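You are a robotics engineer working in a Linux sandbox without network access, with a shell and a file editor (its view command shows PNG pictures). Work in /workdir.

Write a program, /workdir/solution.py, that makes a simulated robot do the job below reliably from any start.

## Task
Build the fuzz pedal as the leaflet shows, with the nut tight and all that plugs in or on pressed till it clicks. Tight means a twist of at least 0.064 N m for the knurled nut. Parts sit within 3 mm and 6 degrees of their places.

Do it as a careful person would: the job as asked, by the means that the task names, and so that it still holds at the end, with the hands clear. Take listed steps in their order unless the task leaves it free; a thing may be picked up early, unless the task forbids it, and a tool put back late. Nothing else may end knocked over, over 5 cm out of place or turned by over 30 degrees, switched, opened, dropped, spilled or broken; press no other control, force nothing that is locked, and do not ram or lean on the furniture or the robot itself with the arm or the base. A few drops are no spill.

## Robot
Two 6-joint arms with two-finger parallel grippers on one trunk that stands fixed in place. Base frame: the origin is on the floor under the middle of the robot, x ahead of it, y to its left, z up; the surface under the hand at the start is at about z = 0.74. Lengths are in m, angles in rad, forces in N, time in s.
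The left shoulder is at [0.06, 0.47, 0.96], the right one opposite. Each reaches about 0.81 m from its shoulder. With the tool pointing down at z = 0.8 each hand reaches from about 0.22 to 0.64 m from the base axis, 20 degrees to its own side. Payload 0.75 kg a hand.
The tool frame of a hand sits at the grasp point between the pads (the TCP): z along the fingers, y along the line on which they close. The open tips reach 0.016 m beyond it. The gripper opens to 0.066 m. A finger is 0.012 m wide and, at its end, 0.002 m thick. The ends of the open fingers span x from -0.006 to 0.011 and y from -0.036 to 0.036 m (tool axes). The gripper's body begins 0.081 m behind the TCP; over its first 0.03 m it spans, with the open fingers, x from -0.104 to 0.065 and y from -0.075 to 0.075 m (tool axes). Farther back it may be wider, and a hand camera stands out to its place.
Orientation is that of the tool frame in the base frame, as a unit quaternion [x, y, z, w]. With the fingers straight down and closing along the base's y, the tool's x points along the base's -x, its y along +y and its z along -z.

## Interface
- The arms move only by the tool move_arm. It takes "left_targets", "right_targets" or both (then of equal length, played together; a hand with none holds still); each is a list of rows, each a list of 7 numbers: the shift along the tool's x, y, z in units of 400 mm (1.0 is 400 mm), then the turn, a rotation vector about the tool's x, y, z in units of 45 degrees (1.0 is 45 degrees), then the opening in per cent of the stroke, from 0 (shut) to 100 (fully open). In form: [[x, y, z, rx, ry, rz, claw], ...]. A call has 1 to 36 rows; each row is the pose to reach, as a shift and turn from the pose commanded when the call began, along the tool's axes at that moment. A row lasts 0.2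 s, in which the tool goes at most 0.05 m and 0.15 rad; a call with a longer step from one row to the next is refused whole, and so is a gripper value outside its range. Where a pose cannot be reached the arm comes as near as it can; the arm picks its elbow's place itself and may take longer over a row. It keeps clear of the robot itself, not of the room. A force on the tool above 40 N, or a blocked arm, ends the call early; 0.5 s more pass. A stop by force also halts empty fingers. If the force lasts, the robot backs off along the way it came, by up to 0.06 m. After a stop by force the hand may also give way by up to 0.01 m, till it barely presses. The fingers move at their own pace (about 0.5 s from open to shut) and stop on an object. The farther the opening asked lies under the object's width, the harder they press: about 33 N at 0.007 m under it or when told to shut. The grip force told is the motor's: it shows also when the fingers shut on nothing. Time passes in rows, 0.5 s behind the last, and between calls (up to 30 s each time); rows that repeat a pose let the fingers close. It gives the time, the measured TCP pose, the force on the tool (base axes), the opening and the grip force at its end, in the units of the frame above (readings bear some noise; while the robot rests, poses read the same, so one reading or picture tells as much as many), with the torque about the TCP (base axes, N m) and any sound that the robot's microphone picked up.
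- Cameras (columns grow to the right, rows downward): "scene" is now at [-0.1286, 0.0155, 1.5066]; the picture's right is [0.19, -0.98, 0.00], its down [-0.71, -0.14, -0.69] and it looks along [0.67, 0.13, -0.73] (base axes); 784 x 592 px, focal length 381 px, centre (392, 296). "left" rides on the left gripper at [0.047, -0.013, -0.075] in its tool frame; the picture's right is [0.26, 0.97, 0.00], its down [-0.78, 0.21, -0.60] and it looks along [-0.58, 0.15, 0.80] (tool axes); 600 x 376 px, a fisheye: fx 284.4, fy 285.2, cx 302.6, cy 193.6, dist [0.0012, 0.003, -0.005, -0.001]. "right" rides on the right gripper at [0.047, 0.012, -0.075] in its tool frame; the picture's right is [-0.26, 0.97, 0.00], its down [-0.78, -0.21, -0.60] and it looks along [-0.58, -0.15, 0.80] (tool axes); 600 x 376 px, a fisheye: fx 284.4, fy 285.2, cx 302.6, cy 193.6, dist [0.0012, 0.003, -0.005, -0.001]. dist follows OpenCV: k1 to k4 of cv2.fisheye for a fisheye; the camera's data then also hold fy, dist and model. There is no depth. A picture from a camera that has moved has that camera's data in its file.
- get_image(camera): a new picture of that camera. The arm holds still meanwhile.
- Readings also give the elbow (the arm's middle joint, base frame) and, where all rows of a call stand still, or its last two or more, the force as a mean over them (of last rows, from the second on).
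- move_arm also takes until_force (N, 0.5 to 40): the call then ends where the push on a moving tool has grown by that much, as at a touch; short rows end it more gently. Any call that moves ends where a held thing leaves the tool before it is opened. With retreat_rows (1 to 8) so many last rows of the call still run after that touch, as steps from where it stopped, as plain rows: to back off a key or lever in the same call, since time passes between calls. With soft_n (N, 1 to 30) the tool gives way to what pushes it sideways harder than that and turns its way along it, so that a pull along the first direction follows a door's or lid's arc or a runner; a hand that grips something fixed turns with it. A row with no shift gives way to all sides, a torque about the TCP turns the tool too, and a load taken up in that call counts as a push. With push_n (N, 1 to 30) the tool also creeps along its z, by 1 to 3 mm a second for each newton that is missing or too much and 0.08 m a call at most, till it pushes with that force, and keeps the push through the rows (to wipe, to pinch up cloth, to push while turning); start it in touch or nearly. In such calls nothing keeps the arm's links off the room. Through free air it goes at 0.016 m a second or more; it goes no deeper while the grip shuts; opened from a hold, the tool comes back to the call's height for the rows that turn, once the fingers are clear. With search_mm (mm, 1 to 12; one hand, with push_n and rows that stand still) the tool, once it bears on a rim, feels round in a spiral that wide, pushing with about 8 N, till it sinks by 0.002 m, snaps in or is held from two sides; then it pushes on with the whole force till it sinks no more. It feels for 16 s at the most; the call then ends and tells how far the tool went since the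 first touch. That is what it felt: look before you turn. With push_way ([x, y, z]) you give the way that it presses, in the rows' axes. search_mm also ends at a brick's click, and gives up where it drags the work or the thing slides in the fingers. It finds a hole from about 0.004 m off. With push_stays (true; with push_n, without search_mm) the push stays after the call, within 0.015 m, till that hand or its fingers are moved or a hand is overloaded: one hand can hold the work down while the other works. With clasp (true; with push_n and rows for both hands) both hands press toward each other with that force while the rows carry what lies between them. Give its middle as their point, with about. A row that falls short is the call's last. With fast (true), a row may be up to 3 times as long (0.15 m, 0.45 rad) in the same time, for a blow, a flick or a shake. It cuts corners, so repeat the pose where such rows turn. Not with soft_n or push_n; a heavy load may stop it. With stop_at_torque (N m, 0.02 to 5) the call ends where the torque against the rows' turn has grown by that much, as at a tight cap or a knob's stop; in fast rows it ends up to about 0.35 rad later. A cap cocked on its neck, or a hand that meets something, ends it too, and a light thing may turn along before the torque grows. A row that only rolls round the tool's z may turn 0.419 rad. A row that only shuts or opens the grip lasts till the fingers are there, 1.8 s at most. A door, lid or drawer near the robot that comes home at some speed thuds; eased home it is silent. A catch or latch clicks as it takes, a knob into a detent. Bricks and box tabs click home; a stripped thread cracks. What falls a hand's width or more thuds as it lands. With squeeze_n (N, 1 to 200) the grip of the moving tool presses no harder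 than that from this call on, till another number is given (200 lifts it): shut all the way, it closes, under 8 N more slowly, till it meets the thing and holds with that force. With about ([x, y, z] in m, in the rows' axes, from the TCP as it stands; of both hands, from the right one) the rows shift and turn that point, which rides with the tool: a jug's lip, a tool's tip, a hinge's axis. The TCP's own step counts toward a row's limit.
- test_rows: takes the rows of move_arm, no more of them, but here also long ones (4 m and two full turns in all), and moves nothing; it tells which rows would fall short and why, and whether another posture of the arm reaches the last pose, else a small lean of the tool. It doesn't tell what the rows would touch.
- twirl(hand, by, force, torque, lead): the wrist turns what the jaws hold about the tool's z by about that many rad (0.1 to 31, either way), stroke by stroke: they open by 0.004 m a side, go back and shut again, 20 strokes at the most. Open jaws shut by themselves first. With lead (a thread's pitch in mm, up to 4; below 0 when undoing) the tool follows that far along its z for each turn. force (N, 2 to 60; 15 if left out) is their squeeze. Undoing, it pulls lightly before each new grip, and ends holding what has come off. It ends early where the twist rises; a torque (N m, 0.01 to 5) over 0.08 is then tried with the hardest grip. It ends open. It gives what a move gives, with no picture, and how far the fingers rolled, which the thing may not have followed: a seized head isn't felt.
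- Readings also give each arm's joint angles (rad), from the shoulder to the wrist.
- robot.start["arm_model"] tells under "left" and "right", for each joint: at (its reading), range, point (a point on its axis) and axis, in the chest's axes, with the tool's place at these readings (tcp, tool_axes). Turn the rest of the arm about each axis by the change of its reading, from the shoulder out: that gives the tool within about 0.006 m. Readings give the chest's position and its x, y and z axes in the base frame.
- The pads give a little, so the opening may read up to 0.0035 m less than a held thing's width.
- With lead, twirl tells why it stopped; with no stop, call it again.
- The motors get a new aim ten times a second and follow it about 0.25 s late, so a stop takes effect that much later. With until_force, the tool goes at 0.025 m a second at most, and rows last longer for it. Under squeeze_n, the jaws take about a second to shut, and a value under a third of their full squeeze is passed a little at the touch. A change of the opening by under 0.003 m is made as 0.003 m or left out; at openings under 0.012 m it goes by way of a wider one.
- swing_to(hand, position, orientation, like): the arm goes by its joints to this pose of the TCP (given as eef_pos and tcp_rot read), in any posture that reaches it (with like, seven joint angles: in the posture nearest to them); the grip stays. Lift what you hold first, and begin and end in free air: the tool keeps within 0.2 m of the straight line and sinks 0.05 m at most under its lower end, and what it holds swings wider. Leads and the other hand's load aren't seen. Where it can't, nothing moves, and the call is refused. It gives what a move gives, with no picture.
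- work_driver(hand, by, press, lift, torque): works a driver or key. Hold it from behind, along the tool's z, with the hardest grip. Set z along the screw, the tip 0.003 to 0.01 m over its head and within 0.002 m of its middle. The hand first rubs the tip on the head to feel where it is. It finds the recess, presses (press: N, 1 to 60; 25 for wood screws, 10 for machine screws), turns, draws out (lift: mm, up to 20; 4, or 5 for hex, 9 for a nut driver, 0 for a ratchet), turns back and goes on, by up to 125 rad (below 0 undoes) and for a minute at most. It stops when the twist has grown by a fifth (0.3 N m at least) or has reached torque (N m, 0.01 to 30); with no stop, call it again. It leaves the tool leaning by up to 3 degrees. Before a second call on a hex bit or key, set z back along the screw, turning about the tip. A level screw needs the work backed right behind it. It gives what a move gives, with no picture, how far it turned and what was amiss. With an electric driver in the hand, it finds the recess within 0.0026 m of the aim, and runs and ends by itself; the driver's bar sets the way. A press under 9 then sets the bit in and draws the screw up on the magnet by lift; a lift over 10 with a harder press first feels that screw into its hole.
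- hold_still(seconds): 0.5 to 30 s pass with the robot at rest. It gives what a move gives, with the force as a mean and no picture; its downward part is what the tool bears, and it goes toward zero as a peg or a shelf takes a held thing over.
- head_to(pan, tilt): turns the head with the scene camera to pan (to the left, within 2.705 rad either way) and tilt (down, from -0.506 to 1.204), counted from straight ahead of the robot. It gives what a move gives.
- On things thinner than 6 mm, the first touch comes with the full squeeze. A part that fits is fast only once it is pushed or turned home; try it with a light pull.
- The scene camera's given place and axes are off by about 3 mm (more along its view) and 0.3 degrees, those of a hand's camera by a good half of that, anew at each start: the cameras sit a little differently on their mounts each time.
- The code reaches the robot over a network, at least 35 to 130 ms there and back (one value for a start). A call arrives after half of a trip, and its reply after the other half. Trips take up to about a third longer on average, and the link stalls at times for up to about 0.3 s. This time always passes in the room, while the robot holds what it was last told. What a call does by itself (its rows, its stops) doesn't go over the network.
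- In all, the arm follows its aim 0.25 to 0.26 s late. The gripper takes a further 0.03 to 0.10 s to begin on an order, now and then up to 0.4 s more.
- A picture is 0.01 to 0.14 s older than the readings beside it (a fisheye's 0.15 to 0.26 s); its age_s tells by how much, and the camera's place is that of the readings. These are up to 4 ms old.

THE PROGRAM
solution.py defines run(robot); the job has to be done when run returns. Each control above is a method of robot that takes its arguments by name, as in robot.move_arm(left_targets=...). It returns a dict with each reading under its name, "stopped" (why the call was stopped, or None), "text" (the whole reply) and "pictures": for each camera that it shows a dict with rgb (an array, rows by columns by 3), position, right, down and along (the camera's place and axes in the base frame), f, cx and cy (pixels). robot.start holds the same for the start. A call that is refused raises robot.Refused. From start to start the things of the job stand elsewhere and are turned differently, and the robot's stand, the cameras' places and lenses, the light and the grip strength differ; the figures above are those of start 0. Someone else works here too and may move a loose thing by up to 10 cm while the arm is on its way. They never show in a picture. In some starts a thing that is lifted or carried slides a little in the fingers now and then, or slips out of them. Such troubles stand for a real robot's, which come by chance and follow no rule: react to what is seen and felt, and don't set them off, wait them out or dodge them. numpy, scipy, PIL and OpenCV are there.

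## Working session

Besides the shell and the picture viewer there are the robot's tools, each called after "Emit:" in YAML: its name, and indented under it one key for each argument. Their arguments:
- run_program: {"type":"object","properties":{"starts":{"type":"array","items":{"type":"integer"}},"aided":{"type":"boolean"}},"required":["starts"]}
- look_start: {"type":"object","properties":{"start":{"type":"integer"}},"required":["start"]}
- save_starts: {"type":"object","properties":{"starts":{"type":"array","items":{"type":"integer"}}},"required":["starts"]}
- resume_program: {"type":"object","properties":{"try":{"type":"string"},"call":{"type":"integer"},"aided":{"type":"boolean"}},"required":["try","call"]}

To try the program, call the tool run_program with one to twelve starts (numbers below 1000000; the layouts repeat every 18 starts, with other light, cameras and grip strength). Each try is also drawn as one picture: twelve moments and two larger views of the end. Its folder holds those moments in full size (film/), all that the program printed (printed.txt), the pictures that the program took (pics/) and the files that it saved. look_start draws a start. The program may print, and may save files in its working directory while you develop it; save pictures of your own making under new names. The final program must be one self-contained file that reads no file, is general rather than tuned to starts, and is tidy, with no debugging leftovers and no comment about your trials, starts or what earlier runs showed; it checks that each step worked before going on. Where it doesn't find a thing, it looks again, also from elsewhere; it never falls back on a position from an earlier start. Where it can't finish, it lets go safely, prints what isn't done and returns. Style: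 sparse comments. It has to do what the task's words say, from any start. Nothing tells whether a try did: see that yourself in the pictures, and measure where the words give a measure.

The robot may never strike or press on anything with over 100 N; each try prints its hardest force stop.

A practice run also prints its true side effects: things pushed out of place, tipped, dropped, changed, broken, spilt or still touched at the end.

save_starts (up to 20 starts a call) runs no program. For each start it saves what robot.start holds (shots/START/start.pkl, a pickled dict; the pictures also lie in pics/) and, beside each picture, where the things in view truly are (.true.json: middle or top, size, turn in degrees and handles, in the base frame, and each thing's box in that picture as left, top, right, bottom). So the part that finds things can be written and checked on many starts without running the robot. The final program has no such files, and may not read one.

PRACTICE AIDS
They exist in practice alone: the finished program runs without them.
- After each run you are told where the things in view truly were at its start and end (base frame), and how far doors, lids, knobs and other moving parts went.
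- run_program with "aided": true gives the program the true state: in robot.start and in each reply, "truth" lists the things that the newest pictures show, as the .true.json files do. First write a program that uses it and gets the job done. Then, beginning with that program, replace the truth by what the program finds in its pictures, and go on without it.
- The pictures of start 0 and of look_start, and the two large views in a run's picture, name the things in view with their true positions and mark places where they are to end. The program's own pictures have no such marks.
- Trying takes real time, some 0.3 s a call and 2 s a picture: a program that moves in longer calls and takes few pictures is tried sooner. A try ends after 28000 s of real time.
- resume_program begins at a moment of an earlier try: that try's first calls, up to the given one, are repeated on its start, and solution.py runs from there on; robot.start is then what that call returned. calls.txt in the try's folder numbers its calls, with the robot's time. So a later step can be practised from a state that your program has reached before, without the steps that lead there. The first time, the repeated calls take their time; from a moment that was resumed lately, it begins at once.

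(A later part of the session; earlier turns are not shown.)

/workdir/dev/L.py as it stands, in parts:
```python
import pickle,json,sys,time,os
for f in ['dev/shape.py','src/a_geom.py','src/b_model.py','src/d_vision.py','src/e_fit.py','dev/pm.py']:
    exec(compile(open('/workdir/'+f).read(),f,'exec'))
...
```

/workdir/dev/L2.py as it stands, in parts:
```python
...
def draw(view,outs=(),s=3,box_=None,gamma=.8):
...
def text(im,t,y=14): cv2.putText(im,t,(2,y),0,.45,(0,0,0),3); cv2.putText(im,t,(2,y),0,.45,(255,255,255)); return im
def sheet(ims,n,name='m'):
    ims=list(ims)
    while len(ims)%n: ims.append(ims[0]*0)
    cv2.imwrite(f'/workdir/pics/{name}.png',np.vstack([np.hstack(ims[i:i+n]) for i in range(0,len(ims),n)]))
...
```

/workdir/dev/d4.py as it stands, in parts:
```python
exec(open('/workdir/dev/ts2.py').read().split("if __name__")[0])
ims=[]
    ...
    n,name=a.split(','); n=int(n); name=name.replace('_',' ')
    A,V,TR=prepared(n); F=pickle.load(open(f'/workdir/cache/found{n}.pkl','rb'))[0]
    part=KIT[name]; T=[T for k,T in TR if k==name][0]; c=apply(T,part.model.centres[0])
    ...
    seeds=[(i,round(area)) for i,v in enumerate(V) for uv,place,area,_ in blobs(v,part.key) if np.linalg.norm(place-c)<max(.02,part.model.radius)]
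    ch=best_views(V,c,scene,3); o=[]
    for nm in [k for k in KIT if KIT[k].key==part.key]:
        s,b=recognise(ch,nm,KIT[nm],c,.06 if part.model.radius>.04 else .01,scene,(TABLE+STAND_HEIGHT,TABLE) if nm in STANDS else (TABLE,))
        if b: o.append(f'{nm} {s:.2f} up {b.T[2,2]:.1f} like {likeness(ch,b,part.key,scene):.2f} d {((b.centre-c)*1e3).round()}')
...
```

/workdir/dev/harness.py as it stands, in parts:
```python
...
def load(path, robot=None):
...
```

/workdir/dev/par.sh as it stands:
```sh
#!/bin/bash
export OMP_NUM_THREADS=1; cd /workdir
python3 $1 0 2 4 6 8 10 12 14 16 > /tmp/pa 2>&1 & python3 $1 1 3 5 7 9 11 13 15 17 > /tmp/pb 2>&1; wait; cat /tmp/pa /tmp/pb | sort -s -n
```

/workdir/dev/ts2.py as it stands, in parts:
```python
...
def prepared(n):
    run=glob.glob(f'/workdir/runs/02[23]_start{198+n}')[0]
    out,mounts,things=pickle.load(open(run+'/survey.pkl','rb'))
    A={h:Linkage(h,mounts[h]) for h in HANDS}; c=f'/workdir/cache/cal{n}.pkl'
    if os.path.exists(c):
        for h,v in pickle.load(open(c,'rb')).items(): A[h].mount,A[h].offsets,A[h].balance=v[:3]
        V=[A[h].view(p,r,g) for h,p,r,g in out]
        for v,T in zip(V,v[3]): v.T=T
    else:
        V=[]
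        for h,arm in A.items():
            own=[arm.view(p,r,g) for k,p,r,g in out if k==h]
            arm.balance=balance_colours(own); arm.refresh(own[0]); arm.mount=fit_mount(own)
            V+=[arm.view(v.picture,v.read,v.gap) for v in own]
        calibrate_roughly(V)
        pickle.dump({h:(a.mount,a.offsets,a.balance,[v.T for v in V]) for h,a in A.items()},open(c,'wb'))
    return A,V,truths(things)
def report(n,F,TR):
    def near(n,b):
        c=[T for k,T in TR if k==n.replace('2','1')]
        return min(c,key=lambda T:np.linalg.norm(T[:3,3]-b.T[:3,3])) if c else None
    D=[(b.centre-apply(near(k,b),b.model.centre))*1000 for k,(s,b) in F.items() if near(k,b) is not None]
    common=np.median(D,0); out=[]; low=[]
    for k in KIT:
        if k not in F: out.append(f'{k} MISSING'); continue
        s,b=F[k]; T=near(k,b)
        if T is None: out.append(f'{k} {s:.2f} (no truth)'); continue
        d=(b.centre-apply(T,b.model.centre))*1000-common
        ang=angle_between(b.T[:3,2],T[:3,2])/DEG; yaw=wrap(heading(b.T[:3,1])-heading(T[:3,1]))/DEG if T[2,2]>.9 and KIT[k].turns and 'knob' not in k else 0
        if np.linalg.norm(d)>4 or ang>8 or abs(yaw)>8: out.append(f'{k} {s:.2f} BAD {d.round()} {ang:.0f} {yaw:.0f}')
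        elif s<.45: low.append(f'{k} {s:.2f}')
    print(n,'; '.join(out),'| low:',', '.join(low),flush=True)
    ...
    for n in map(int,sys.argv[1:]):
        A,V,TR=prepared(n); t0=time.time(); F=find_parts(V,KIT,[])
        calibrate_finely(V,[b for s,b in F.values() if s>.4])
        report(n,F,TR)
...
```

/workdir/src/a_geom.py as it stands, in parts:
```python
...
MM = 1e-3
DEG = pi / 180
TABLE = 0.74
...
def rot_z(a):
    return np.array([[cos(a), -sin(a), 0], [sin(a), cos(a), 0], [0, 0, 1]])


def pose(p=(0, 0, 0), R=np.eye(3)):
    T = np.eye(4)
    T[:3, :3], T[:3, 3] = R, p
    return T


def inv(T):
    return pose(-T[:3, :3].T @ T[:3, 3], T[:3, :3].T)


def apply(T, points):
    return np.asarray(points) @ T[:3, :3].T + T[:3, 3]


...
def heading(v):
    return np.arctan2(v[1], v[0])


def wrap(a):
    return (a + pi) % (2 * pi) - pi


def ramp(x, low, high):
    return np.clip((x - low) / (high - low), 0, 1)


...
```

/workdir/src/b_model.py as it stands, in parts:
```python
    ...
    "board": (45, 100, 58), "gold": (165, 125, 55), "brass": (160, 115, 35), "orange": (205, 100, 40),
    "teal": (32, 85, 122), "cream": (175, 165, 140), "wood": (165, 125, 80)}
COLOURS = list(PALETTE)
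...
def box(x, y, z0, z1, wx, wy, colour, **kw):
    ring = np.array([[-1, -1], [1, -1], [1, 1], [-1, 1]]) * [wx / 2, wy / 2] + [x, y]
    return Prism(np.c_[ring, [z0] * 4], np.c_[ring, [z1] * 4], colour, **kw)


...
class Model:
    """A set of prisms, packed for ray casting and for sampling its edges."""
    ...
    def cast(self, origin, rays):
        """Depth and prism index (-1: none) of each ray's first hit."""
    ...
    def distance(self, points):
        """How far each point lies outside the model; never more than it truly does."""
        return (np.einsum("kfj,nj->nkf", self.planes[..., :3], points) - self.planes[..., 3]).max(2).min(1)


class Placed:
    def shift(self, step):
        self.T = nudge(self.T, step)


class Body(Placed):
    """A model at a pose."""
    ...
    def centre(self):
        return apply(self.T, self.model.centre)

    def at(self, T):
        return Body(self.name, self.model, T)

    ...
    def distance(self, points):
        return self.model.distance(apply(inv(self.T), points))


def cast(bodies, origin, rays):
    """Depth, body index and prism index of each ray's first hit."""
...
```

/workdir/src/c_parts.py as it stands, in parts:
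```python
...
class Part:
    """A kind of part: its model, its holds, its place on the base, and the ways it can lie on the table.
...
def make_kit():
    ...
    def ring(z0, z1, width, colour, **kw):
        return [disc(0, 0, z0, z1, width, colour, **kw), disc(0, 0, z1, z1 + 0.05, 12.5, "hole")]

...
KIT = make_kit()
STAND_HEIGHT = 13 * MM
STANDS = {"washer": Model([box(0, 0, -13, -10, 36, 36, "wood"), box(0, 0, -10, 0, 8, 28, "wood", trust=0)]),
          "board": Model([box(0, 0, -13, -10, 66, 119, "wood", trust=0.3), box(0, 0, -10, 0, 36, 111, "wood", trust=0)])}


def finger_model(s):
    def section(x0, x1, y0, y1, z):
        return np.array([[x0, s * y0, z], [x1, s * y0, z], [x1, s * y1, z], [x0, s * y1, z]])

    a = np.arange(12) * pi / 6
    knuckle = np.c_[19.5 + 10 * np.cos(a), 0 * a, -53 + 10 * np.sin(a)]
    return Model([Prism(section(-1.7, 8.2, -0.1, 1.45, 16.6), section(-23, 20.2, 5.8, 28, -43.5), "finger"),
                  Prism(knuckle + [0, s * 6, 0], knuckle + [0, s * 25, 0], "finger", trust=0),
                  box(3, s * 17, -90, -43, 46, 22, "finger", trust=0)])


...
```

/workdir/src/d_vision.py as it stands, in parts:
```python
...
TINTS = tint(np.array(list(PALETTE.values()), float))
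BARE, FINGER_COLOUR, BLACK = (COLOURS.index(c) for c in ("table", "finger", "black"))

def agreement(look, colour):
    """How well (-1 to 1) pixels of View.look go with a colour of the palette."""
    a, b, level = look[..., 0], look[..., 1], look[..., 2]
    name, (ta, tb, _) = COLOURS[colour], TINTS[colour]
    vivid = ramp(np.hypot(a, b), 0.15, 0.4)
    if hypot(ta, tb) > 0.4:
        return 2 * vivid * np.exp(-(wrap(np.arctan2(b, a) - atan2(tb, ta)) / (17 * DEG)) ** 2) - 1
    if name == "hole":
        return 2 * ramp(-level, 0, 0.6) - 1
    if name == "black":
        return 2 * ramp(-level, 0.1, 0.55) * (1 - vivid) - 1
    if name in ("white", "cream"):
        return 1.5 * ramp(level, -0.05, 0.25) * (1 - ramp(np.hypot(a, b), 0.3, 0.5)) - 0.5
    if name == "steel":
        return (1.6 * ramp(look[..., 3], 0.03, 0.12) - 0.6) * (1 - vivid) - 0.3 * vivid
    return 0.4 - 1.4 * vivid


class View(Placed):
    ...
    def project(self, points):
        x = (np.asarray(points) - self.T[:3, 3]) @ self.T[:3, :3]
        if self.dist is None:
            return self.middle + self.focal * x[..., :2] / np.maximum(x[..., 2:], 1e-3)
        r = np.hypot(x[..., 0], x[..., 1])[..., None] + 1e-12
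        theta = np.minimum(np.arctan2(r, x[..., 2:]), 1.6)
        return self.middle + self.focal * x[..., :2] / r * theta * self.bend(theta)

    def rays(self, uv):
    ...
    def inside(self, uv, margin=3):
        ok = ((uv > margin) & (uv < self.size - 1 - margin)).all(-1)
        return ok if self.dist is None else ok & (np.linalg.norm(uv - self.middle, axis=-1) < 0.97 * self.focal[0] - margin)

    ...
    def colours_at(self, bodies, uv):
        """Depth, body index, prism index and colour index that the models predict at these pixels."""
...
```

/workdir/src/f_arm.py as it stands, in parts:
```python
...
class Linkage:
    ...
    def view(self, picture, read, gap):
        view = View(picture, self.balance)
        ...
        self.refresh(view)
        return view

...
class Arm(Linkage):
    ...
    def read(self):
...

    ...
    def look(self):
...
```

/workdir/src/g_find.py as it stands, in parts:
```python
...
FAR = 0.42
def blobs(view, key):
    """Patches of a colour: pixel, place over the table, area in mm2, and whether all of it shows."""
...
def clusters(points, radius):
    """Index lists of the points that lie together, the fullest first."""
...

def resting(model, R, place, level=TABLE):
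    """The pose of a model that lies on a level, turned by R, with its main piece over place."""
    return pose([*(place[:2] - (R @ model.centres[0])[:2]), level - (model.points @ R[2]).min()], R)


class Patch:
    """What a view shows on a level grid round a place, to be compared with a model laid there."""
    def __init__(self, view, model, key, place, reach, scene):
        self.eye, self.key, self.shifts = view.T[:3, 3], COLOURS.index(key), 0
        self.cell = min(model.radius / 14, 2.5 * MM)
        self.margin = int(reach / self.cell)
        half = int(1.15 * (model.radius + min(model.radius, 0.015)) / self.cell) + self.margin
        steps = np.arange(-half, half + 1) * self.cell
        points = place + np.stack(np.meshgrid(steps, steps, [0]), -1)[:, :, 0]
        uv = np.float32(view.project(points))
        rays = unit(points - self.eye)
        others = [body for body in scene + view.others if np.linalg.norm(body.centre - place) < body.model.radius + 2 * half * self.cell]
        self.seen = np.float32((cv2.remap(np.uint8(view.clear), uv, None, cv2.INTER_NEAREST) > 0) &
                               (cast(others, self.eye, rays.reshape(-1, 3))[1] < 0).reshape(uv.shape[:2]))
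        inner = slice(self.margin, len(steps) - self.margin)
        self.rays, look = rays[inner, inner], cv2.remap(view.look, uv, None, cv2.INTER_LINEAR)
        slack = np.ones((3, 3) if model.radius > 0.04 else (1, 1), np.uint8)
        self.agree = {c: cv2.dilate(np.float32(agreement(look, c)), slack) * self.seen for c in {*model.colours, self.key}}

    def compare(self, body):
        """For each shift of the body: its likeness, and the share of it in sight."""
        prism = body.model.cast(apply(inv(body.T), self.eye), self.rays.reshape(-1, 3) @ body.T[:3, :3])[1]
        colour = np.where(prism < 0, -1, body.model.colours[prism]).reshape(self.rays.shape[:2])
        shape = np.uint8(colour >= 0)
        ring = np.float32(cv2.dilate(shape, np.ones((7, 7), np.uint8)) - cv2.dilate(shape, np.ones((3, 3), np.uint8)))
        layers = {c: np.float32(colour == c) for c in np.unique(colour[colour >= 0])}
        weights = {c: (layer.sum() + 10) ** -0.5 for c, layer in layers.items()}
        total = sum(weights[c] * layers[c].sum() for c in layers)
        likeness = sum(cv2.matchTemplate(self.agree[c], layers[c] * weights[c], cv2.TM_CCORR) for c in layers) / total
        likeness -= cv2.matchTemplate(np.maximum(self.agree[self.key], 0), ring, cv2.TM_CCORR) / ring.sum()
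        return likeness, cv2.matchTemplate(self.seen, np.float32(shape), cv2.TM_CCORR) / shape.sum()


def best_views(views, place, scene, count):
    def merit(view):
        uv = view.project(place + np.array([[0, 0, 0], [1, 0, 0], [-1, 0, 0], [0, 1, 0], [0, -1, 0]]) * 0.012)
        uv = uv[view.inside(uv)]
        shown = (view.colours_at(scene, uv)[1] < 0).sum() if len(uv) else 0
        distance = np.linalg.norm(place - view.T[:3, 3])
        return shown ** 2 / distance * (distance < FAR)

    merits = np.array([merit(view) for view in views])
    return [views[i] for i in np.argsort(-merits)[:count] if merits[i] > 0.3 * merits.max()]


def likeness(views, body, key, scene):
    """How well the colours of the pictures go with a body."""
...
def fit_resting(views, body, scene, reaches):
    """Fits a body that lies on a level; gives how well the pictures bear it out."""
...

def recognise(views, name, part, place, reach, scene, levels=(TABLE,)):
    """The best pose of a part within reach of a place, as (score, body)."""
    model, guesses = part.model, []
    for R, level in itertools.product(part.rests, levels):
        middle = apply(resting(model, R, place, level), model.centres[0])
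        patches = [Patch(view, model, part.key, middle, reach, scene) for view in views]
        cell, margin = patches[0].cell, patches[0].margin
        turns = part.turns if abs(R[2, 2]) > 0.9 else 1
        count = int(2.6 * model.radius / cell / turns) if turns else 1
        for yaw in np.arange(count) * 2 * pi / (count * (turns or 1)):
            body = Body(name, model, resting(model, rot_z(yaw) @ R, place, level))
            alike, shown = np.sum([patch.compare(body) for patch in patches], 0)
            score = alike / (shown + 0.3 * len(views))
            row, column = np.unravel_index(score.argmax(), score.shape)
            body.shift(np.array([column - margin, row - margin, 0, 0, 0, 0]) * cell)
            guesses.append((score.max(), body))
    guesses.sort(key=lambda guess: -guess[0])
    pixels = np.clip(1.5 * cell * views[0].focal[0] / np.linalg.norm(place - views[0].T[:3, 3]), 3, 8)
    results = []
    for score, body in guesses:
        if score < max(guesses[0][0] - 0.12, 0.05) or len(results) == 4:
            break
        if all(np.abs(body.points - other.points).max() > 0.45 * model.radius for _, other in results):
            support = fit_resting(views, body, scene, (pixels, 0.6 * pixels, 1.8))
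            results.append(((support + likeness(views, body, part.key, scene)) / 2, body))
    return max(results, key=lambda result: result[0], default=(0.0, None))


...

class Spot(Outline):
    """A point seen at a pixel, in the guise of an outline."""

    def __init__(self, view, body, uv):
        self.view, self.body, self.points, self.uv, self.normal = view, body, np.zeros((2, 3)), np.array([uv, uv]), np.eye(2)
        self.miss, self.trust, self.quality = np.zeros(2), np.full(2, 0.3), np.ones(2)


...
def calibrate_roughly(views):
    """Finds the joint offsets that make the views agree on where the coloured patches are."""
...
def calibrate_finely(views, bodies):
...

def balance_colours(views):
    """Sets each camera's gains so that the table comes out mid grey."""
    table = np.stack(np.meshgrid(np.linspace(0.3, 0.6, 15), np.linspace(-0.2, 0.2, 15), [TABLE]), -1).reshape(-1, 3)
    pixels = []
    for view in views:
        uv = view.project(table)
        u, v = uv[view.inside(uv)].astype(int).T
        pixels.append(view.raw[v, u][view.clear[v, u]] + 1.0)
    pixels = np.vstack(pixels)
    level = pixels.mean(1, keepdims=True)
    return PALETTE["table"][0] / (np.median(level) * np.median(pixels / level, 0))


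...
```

View /workdir/pics/m.png

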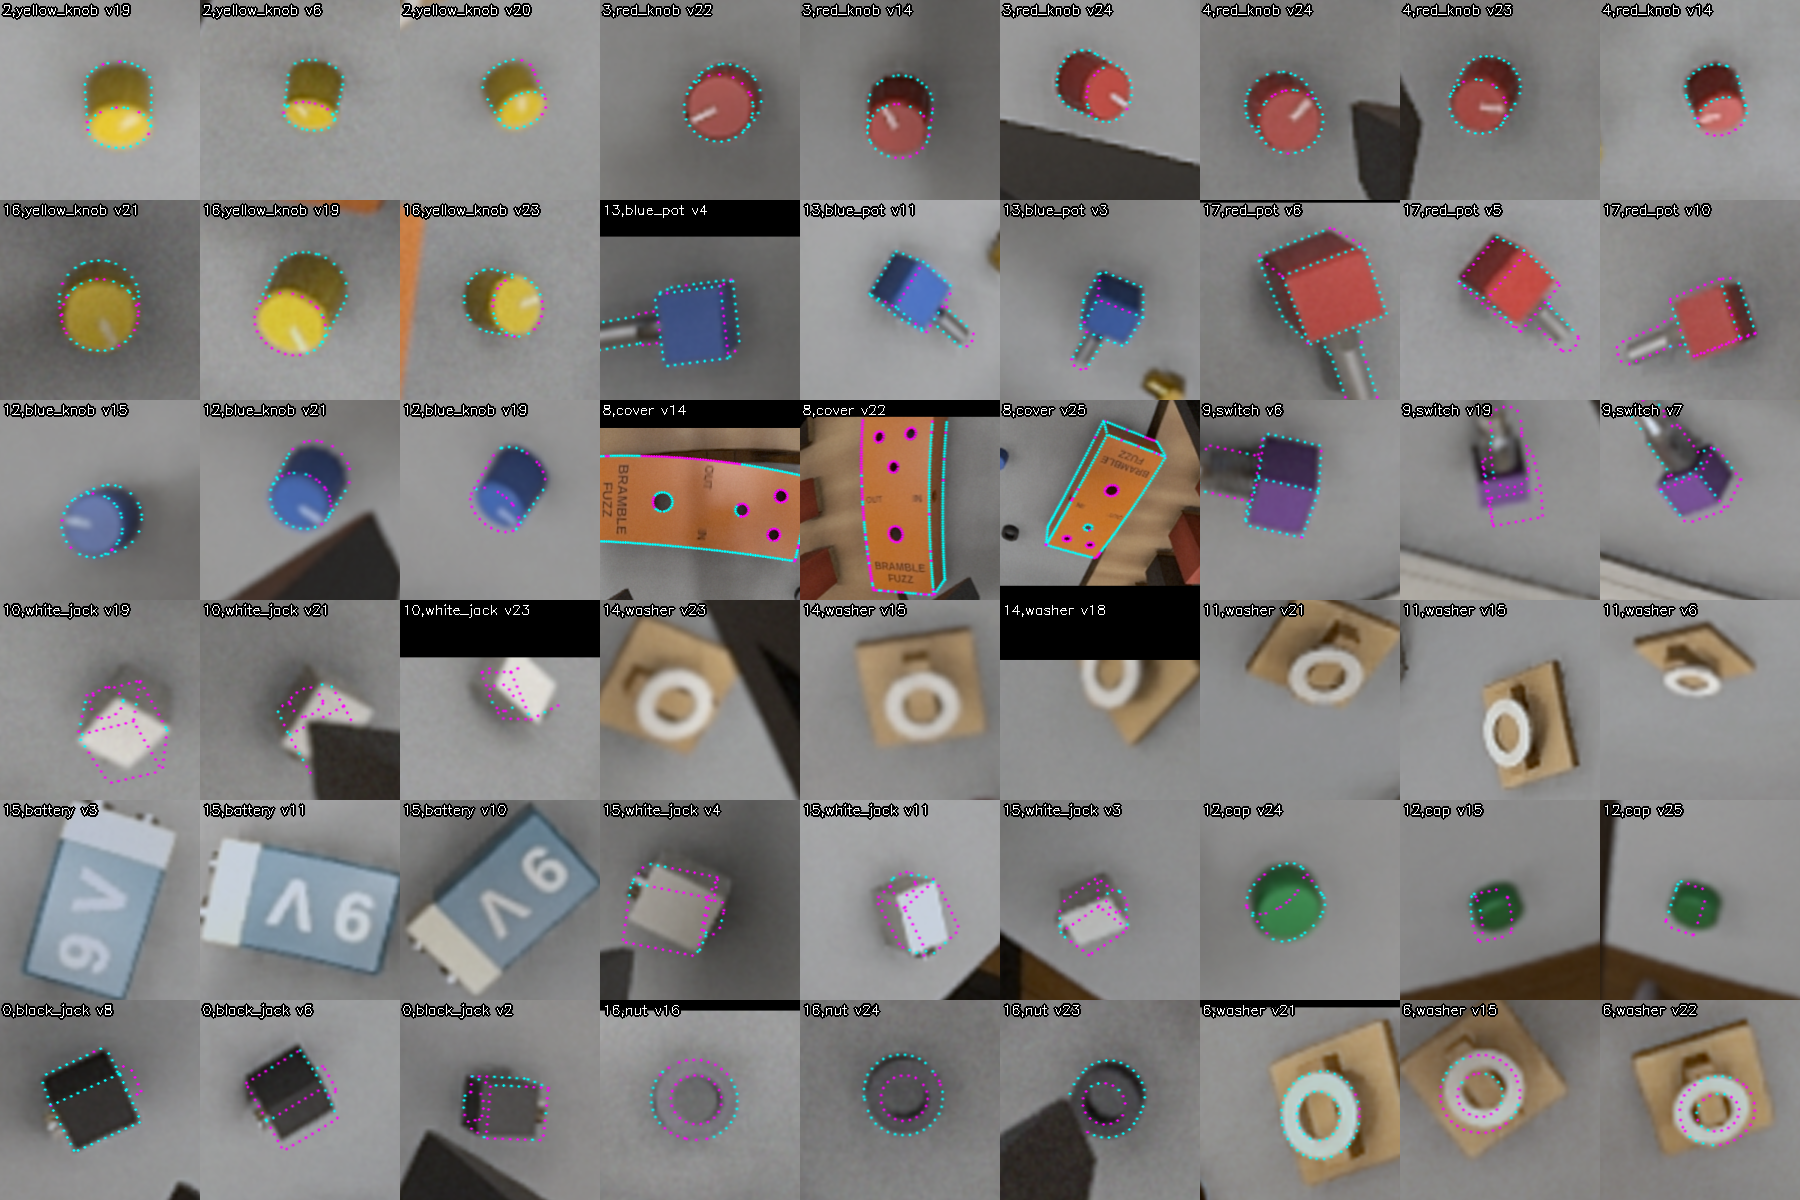

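```bash
cd /workdir && python3 - <<'E'
def sub(f,a,b,n=1):
    s=open(f).read(); assert a in s,(f,a); open(f,'w').write(s.replace(a,b) if n==0 else s.replace(a,b,n))
sub('src/b_model.py','''"wood": (165, 125, 80)}''','''"wood": (165, 125, 80), "gap": (110, 110, 110)}''')
sub('src/c_parts.py','''12.5, "hole")]''','''12.5, "gap")]''')
sub('src/c_parts.py','''STAND_HEIGHT = 13 * MM
STANDS = {"washer": Model([box(0, 0, -13, -10, 36, 36, "wood"), box(0, 0, -10, 0, 8, 28, "wood", trust=0)]),
          "board": Model([box(0, 0, -13, -10, 66, 119, "wood", trust=0.3), box(0, 0, -10, 0, 36, 111, "wood", trust=0)])}
''','''STANDS = {"washer": Model([box(0, 0, -13, -10, 36, 36, "wood", trust=0.5), box(0, 0, -10, 0, 8, 28, "wood", creases=True)]),
          "board": Model([box(0, 0, -13, -10, 66, 119, "wood", trust=0.3), box(0, 0, -10, 0, 36, 111, "gap", trust=0)])}
ON_STAND = {name: Part(KIT[name].model.prisms + stand.prisms, KIT[name].key, KIT[name].area, [], turns=KIT[name].turns or 2)
            for name, stand in STANDS.items()}
''')
sub('src/d_vision.py','''    vivid = ramp(np.hypot(a, b), 0.15, 0.4)
''','''    vivid = ramp(np.hypot(a, b), *((0.5, 0.8) if name == "orange" else (0.13, 0.33)))
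    if name == "gap":
        return np.full_like(a, 0.4)
''')
sub('src/d_vision.py','''BARE, FINGER_COLOUR, BLACK = (COLOURS.index(c) for c in ("table", "finger", "black"))''','''BARE, FINGER_COLOUR, BLACK, WHITE = (COLOURS.index(c) for c in ("table", "finger", "black", "white"))''')
sub('src/g_find.py','''        prism = body.model.cast(apply(inv(body.T), self.eye), self.rays.reshape(-1, 3) @ body.T[:3, :3])[1]
        colour = np.where(prism < 0, -1, body.model.colours[prism]).reshape(self.rays.shape[:2])
''','''        depth, prism = body.model.cast(apply(inv(body.T), self.eye), self.rays.reshape(-1, 3) @ body.T[:3, :3])
        colour = np.where(prism < 0, -1, body.model.colours[prism]).reshape(self.rays.shape[:2])
        # Only the top of a white thing is brighter than the table.
        height = np.where(colour == WHITE, depth.reshape(colour.shape) * self.rays[..., 2], -1)
        colour[(colour == WHITE) & (height < height.max() - 0.7 * MM)] = BARE
''')
sub('src/g_find.py','{*model.colours, self.key}','{*model.colours, self.key, BARE}')
s=open('src/g_find.py').read()
a=s.index('def recognise('); b=s.index('class Spot(')
s=s[:a]+'''def recognise(views, name, part, place, reach, scene):
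    """The best pose of a part within reach of a place, as (score, body)."""
    model, guesses = part.model, []
    for R in part.rests:
        middle = apply(resting(model, R, place), model.centres[0])
        patches = [Patch(view, model, part.key, middle, reach, scene) for view in views]
        cell, margin, odd = patches[0].cell, patches[0].margin, 0.08 * (R is not part.rests[0])
        turns = part.turns if abs(R[2, 2]) > 0.9 else 1
        count = int(2.6 * model.radius / cell / turns) if turns else 1
        for yaw in np.arange(count) * 2 * pi / (count * (turns or 1)):
            body = Body(name, model, resting(model, rot_z(yaw) @ R, place))
            alike, shown = np.sum([patch.compare(body) for patch in patches], 0)
            score = alike / (shown + 0.3 * len(views))
            row, column = np.unravel_index(score.argmax(), score.shape)
            body.shift(np.array([column - margin, row - margin, 0, 0, 0, 0]) * cell)
            guesses.append((score.max() - odd, odd, body))
    guesses.sort(key=lambda guess: -guess[0])
    pixels = np.clip(1.5 * cell * views[0].focal[0] / np.linalg.norm(place - views[0].T[:3, 3]), 3, 8)
    results = []
    for score, odd, body in guesses:
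        if score < max(guesses[0][0] - 0.12, 0) or len(results) == 4:
            break
        if all(np.abs(body.points - other.points).max() > 0.45 * model.radius for _, other in results):
            support = fit_resting(views, body, scene, (pixels, 0.6 * pixels, 1.8))
            results.append(((support + likeness(views, body, part.key, scene)) / 2 - odd, body))
    return max(results, key=lambda result: result[0], default=(0.0, None))


def find_parts(views, parts, scene):
    """Looks for these parts (name: Part) wherever the views show their colours; gives name: (score, body)."""
    found, scene = {}, list(scene)
    for key in ("orange", "board", "brass", "teal", "purple", "green", "red", "blue", "yellow", "gold", "white", "black"):
        names = [name for name, part in parts.items() if part.key == key]
        if not names:
            continue
        area, large = parts[names[0]].area, parts[names[0]].model.radius > 0.04
        seeds = [(view, place) for view in views for uv, place, size, _ in blobs(view, key)
                 if min(0.2 * area, 300) < size < 2.5 * area and view.colours_at(scene, uv[None])[1][0] < 0]
        results, sure = [], []
        for group in clusters([place for _, place in seeds], 0.06 if large else 0.012)[:4 + 2 * len(names)]:
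            place, showing = np.mean([seeds[i][1] for i in group], 0), [seeds[i][0] for i in group]
            chosen = best_views(views, place, scene, 2 if large else 3, showing)
            here = [recognise(chosen, name, part, place, 0.06 if large else 0.01, scene)
                    for name in names for part in (parts[name], ON_STAND.get(name)) if part and chosen]
            results += [result for result in here if result[1]]
            sure += [body.name for score, body in here if score > 0.6 and score == max(s for s, _ in here)]
            if all(sure.count(name) > (name.startswith("transistor") and len(names) > 1) for name in names):
                break
        for score, body in sorted(results, key=lambda result: -result[0]):
            taken = any(other.distance(body.centre[None])[0] < 4 * MM for other in scene if other.name != f"{body.name} stand")
            if score > 0.28 and body.name not in found and not taken:
                found[body.name] = score, body
                scene.append(body)
    return found


'''+s[b:]
s=s.replace('def best_views(views, place, scene, count):','def best_views(views, place, scene, count, favoured):')
s=s.replace('return shown ** 2 / distance * (distance < FAR)','return shown ** 2 / distance * (distance < FAR) * (1 if view in favoured else 0.4)')
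s=s.replace('def resting(model, R, place, level=TABLE):\n    """The pose of a model that lies on a level,','def resting(model, R, place):\n    """The pose of a model that lies on the table,').replace('level - (model.points @ R[2]).min()','TABLE - (model.points @ R[2]).min()')
s=s.replace('''def balance_colours(''','''def find_kit(views):
    """Finds the parts, calibrates the arms on the plainest, then looks anew for the rest."""
    calibrate_roughly(views)
    plain = {name: part for name, part in KIT.items() if part.key not in ("white", "black", "gold")}
    found = {name: result for name, result in find_parts(views, plain, []).items() if result[0] > 0.5}
    calibrate_finely(views, [body for _, body in found.values()])
    rest = {name: part for name, part in KIT.items() if name not in found}
    found |= find_parts(views, rest, [body for _, body in found.values()])
    calibrate_finely(views, [body for score, body in found.values() if score > 0.4])
    return found


def balance_colours(''')
open('src/g_find.py','w').write(s)
s=open('dev/ts2.py').read()
s=s.replace("        calibrate_roughly(V)\n","").replace("F=find_parts(V,KIT,[])\n        calibrate_finely(V,[b for s,b in F.values() if s>.4])","F=find_kit(V)")
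s=s.replace("d=(b.centre-apply(T,b.model.centre))","d=(apply(b.T,KIT[k].model.centre)-apply(T,KIT[k].model.centre))").replace("if T is None: out.append(f'{k} {s:.2f} (no truth)'); continue","if T is None:\n            if s<.55: out.append(f'{k} {s:.2f} (no truth)')\n            continue")
s=s.replace("        if np.linalg.norm(d)>4 or","        if k=='washer': yaw=wrap(2*(heading(b.T[:3,1])-heading(T[:3,1])))/DEG/2\n        if np.linalg.norm(d)>5.5 or")
open('dev/ts2.py','w').write(s)
s=open('dev/d4.py').read()
s=s.replace("F=pickle.load(open(f'/workdir/cache/found{n}.pkl','rb'))[0]","F,_,VT=pickle.load(open(f'/workdir/cache/found{n}.pkl','rb'))\n    for v,t in zip(V,VT): v.T=t")
s=s.replace("best_views(V,c,scene,3)","best_views(V,c,scene,3,[V[i] for i,a in seeds if a>min(.2*part.area,300)])").replace("nm,KIT[nm],c,","nm,ON_STAND.get(nm,KIT[nm]),c,").replace(",(TABLE+STAND_HEIGHT,TABLE) if nm in STANDS else (TABLE,))",")")
open('dev/d4.py','w').write(s)
E
rm cache/cal*.pkl; time dev/par.sh dev/ts2.py
```

```text
0 washer 0.71 BAD [-1. -0.  1.] 0 -90 | low: 
1  | low: board 0.39
2 washer 0.68 BAD [2. 0. 1.] 0 -90 | low: board 0.40
3  | low: 
4  | low: 
5 washer 0.74 BAD [ 1. -0.  1.] 0 -90 | low: 
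6 nut 0.38 BAD [5. 2. 1.] 0 0 | low: 
7 washer 0.67 BAD [ 1. -0.  1.] 1 90 | low: 
8  | low: board 0.44
9 washer 0.68 BAD [-0. -1.  1.] 0 89 | low: 
10  | low: 
11  | low: 
12 washer 0.67 BAD [ 0. -0.  1.] 0 90 | low: cap 0.44
13 black jack 0.72 BAD [-2. -1.  0.] 1 179 | low: 
14 black jack 0.69 BAD [0. 0. 0.] 1 180 | low: 
15  | low: 
16  | low: switch 0.42, nut 0.39
17 white jack 0.60 BAD [ 2.  2. -0.] 1 -180 | low: 
real	8m13.827s
user	15m36.422s
sys	0m1.553s
```

```bash
cd /workdir && python3 - <<'E'
def sub(f,a,b,n=1):
    s=open(f).read(); assert a in s,(f,a); open(f,'w').write(s.replace(a,b) if n==0 else s.replace(a,b,n))
sub('src/c_parts.py','''def finger_model(s):''','''def grid(*axes):
    return np.stack(np.meshgrid(*axes), -1).reshape(-1, len(axes))


# What tells a part's turn where its outline does not: points on it, how they stand out, and the turns to try.
MARKS = {"knob": (grid([0], np.linspace(2.5, 6.5, 9), [16]) * MM, lambda look: -np.hypot(look[:, 0], look[:, 1]), 120),
         "jack": (grid([10.8, 11.5, 12.2], np.linspace(-3, 3, 7), [11]) * MM, lambda look: look[:, 3], 2),
         "washer": (np.vstack([grid([-4, 4], np.linspace(-13, 13, 14), [-2, -5, -8]),
                               grid([-3, 0, 3], [-14, 14], [-2, -5, -8])]) * MM, lambda look: -look[:, 2], 4)}


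def finger_model(s):''')
sub('src/g_find.py','''def recognise(''','''def orient(views, body, scene):
    """Turns a body about its axis till its mark lies where the views show it; gives by what margin."""
    points, measure, count = MARKS[body.name.split()[-1]]
    turns, scores = [body.T @ pose(R=rot_z(2 * pi * k / count)) for k in range(count)], []
    for T in turns:
        values = [[-1e-9]]
        for view in views:
            world = apply(T, points)
            uv = view.project(world)
            depth = view.colours_at([body.at(T)] + scene, uv)[0]
            shown = view.inside(uv) & (depth > np.linalg.norm(world - view.T[:3, 3], axis=1) - 1.5 * MM)
            if shown.any():
                values.append(measure(cv2.remap(view.look, np.float32(uv[None, shown]), None, cv2.INTER_LINEAR)[0]))
        scores.append(np.concatenate(values).mean())
    body.T = turns[np.argmax(scores)]
    return max(scores) - np.median(scores)


def recognise(''')
E
cat > dev/d5.py <<'E'
exec(open('/workdir/dev/ts2.py').read().split("if __name__")[0])
for n in map(int,sys.argv[1:]):
    A,V,TR=prepared(n); F,_,VT=pickle.load(open(f'/workdir/cache/found{n}.pkl','rb'))
    for v,t in zip(V,VT): v.T=t
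    B={k:Body(k,ON_STAND.get(k,KIT[k]).model,t) for k,(s,t) in F.items()}; o=[]
    for k,b in B.items():
        if k.split()[-1] in MARKS:
            T=[T for kk,T in TR if kk==k]
            if not T: continue
            scene=[x for x in B.values() if x is not b]
            m=orient(best_views(V,b.centre,scene,5,V),b,scene)
            e=wrap(heading(b.T[:3,1])-heading(T[0][:3,1]))/DEG
            if k=='washer': e=wrap(2*e*DEG)/2/DEG
            o.append(f'{k[0]}{k.split()[-1][0]} {e:4.0f} ({m:.3f})')
    print(n,' '.join(o))
E
time dev/par.sh dev/d5.py
```

```text
0 rk    3 (0.638) bk   -1 (0.385) yk    3 (0.532) ww    0 (0.164) wj   -0 (0.042) bj -180 (0.008)
1 rk    2 (0.603) yk    4 (0.581) ww   -0 (0.224) wj   -0 (0.044) bj   -0 (0.044)
2 rk    4 (0.727) bk   -3 (0.399) yk   -1 (0.603) wj    1 (0.065) ww    0 (0.143) bj    0 (0.025)
3 rk   -1 (0.703) bk   -0 (0.388) yk   -1 (0.584) ww    1 (0.205) wj    2 (0.066) bj    1 (0.045)
4 rk   -1 (0.587) bk    1 (0.544) yk    0 (0.565) ww   -1 (0.181) wj    0 (0.056) bj -180 (0.015)
5 rk    7 (0.709) bk   -0 (0.510) yk   -2 (0.484) ww    0 (0.250) wj    1 (0.032) bj -179 (0.014)
6 rk    1 (0.724) yk   -1 (0.597) ww    1 (0.158) wj    1 (0.051) bj    0 (0.008)
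7 rk   -1 (0.527) bk    2 (0.315) yk    2 (0.509) ww   -0 (0.146) wj   -0 (0.027) bj   -0 (0.022)
8 rk    2 (0.560) bk   -3 (0.484) yk    4 (0.591) ww    0 (0.142) wj    0 (0.032) bj   -1 (0.023)
9 rk    0 (0.547) bk    2 (0.570) yk    1 (0.486) ww   -1 (0.169) wj   -1 (0.037) bj  180 (0.001)
10 rk    5 (0.534) bk    4 (0.465) yk   -3 (0.792) ww    0 (0.126) wj    1 (0.040) bj    1 (0.034)
11 rk   -3 (0.713) bk    1 (0.338) yk   -2 (0.593) ww    0 (0.200) wj    0 (0.023) bj    0 (0.021)
12 rk    4 (0.634) bk   -3 (0.356) yk    4 (0.469) ww   -0 (0.160) wj    1 (0.022) bj -179 (0.003)
13 rk    1 (0.645) bk    0 (0.337) yk   -3 (0.709) ww   -1 (0.147) wj   -1 (0.048) bj  179 (0.007)
14 rk   -3 (0.532) bk    6 (0.435) yk   -4 (0.589) wj   -1 (0.069) ww   -1 (0.129) bj   -0 (0.002)
15 rk    1 (0.644) bk    2 (0.349) yk   -1 (0.378) ww   -0 (0.148) wj   -0 (0.031) bj -180 (0.035)
16 rk    0 (0.687) bk    2 (0.524) yk   -7 (0.798) ww    0 (0.165) wj   -0 (0.050) bj   -0 (0.018)
17 rk   -4 (0.564) bk   -1 (0.378) yk    3 (0.667) ww    1 (0.154) wj    0 (0.043) bj    1 (0.050)
real	0m10.512s
user	0m20.374s
sys	0m0.221s
```

```bash
cd /workdir && cat > dev/d6.py <<'E'
exec(open('/workdir/dev/ts2.py').read().split("if __name__")[0])
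D=[]
for n in range(18):
    A,V,TR=prepared(n); F,_,VT=pickle.load(open(f'/workdir/cache/found{n}.pkl','rb'))
    for v,t in zip(V,VT): v.T=t
    B={k:Body(k,ON_STAND.get(k,KIT[k]).model,t) for k,(s,t) in F.items()}
    for k in ('white jack','black jack'):
        b=B[k]; scene=[x for x in B.values() if x is not b]; W=best_views(V,b.centre,scene,5,V)
        for v in W: v.look
        D.append((W,b,[s for s in scene if np.linalg.norm(s.centre-b.centre)<.15],[T for kk,T in TR if kk==k][0]))
for x,z,w in ((11,9,5),(11.5,9,5),(12,9,5),(11.5,11,5),(11.5,7.5,5),(12.2,7.5,4),(12.2,10,5),(11.5,9,6.5)):
  for nm,me in (('dev',lambda look:np.abs(look[:,2]-look[:,2].mean())),('diff',lambda look:np.abs(np.diff(look[:,2])))):
    MARKS['jack']=(grid([x],np.linspace(-w,w,15),[z])*MM,me,2); o=[]
    for W,b,scene,T in D:
        m=orient(W,b,scene); o.append(m*(1 if b.T[:3,0]@T[:3,0]>0 else -1))
    print(x,z,w,nm,(np.sort(o)[:7]/np.median(o)).round(2))
ims=[text(draw(v,[],4,(v.project(b.centre),150,150),.6),'') for W,b,scene,T in D[1::2] for v in W[:4]]
sheet(ims,12)
E
time python3 dev/d6.py
```

```text
11 9 5 dev [-2.01 -1.86 -0.9  -0.82 -0.77 -0.69 -0.19]
11 9 5 diff [-0.82 -0.29 -0.02  0.1   0.35  0.41  0.42]
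11.5 9 5 dev [-1.52 -0.55 -0.03  0.1   0.15  0.17  0.22]
11.5 9 5 diff [-0.24  0.19  0.44  0.48  0.51  0.53  0.58]
12 9 5 dev [-1.42 -0.6  -0.02  0.03  0.14  0.15  0.18]
12 9 5 diff [0.03 0.06 0.32 0.4  0.47 0.6  0.67]
11.5 11 5 dev [0.22 0.27 0.32 0.42 0.52 0.54 0.61]
11.5 11 5 diff [0.43 0.59 0.63 0.67 0.73 0.74 0.74]
11.5 7.5 5 dev [-2.04 -1.79 -1.34 -0.75 -0.41 -0.24 -0.13]
11.5 7.5 5 diff [-1.53 -0.9  -0.49 -0.13  0.11  0.31  0.34]
12.2 7.5 4 dev [-0.74 -0.44 -0.3  -0.22 -0.18 -0.11 -0.11]
12.2 7.5 4 diff [-0.52 -0.24  0.04  0.05  0.08  0.14  0.34]
12.2 10 5 dev [-0.42 -0.35  0.14  0.29  0.3   0.37  0.4 ]
12.2 10 5 diff [0.27 0.35 0.57 0.62 0.65 0.67 0.7 ]
11.5 9 6.5 dev [-4.32 -2.5  -2.   -1.34 -0.76 -0.34 -0.26]
11.5 9 6.5 diff [-0.11 -0.05  0.06  0.15  0.22  0.29  0.55]
real	0m6.383s
user	0m6.135s
sys	0m0.630s
```

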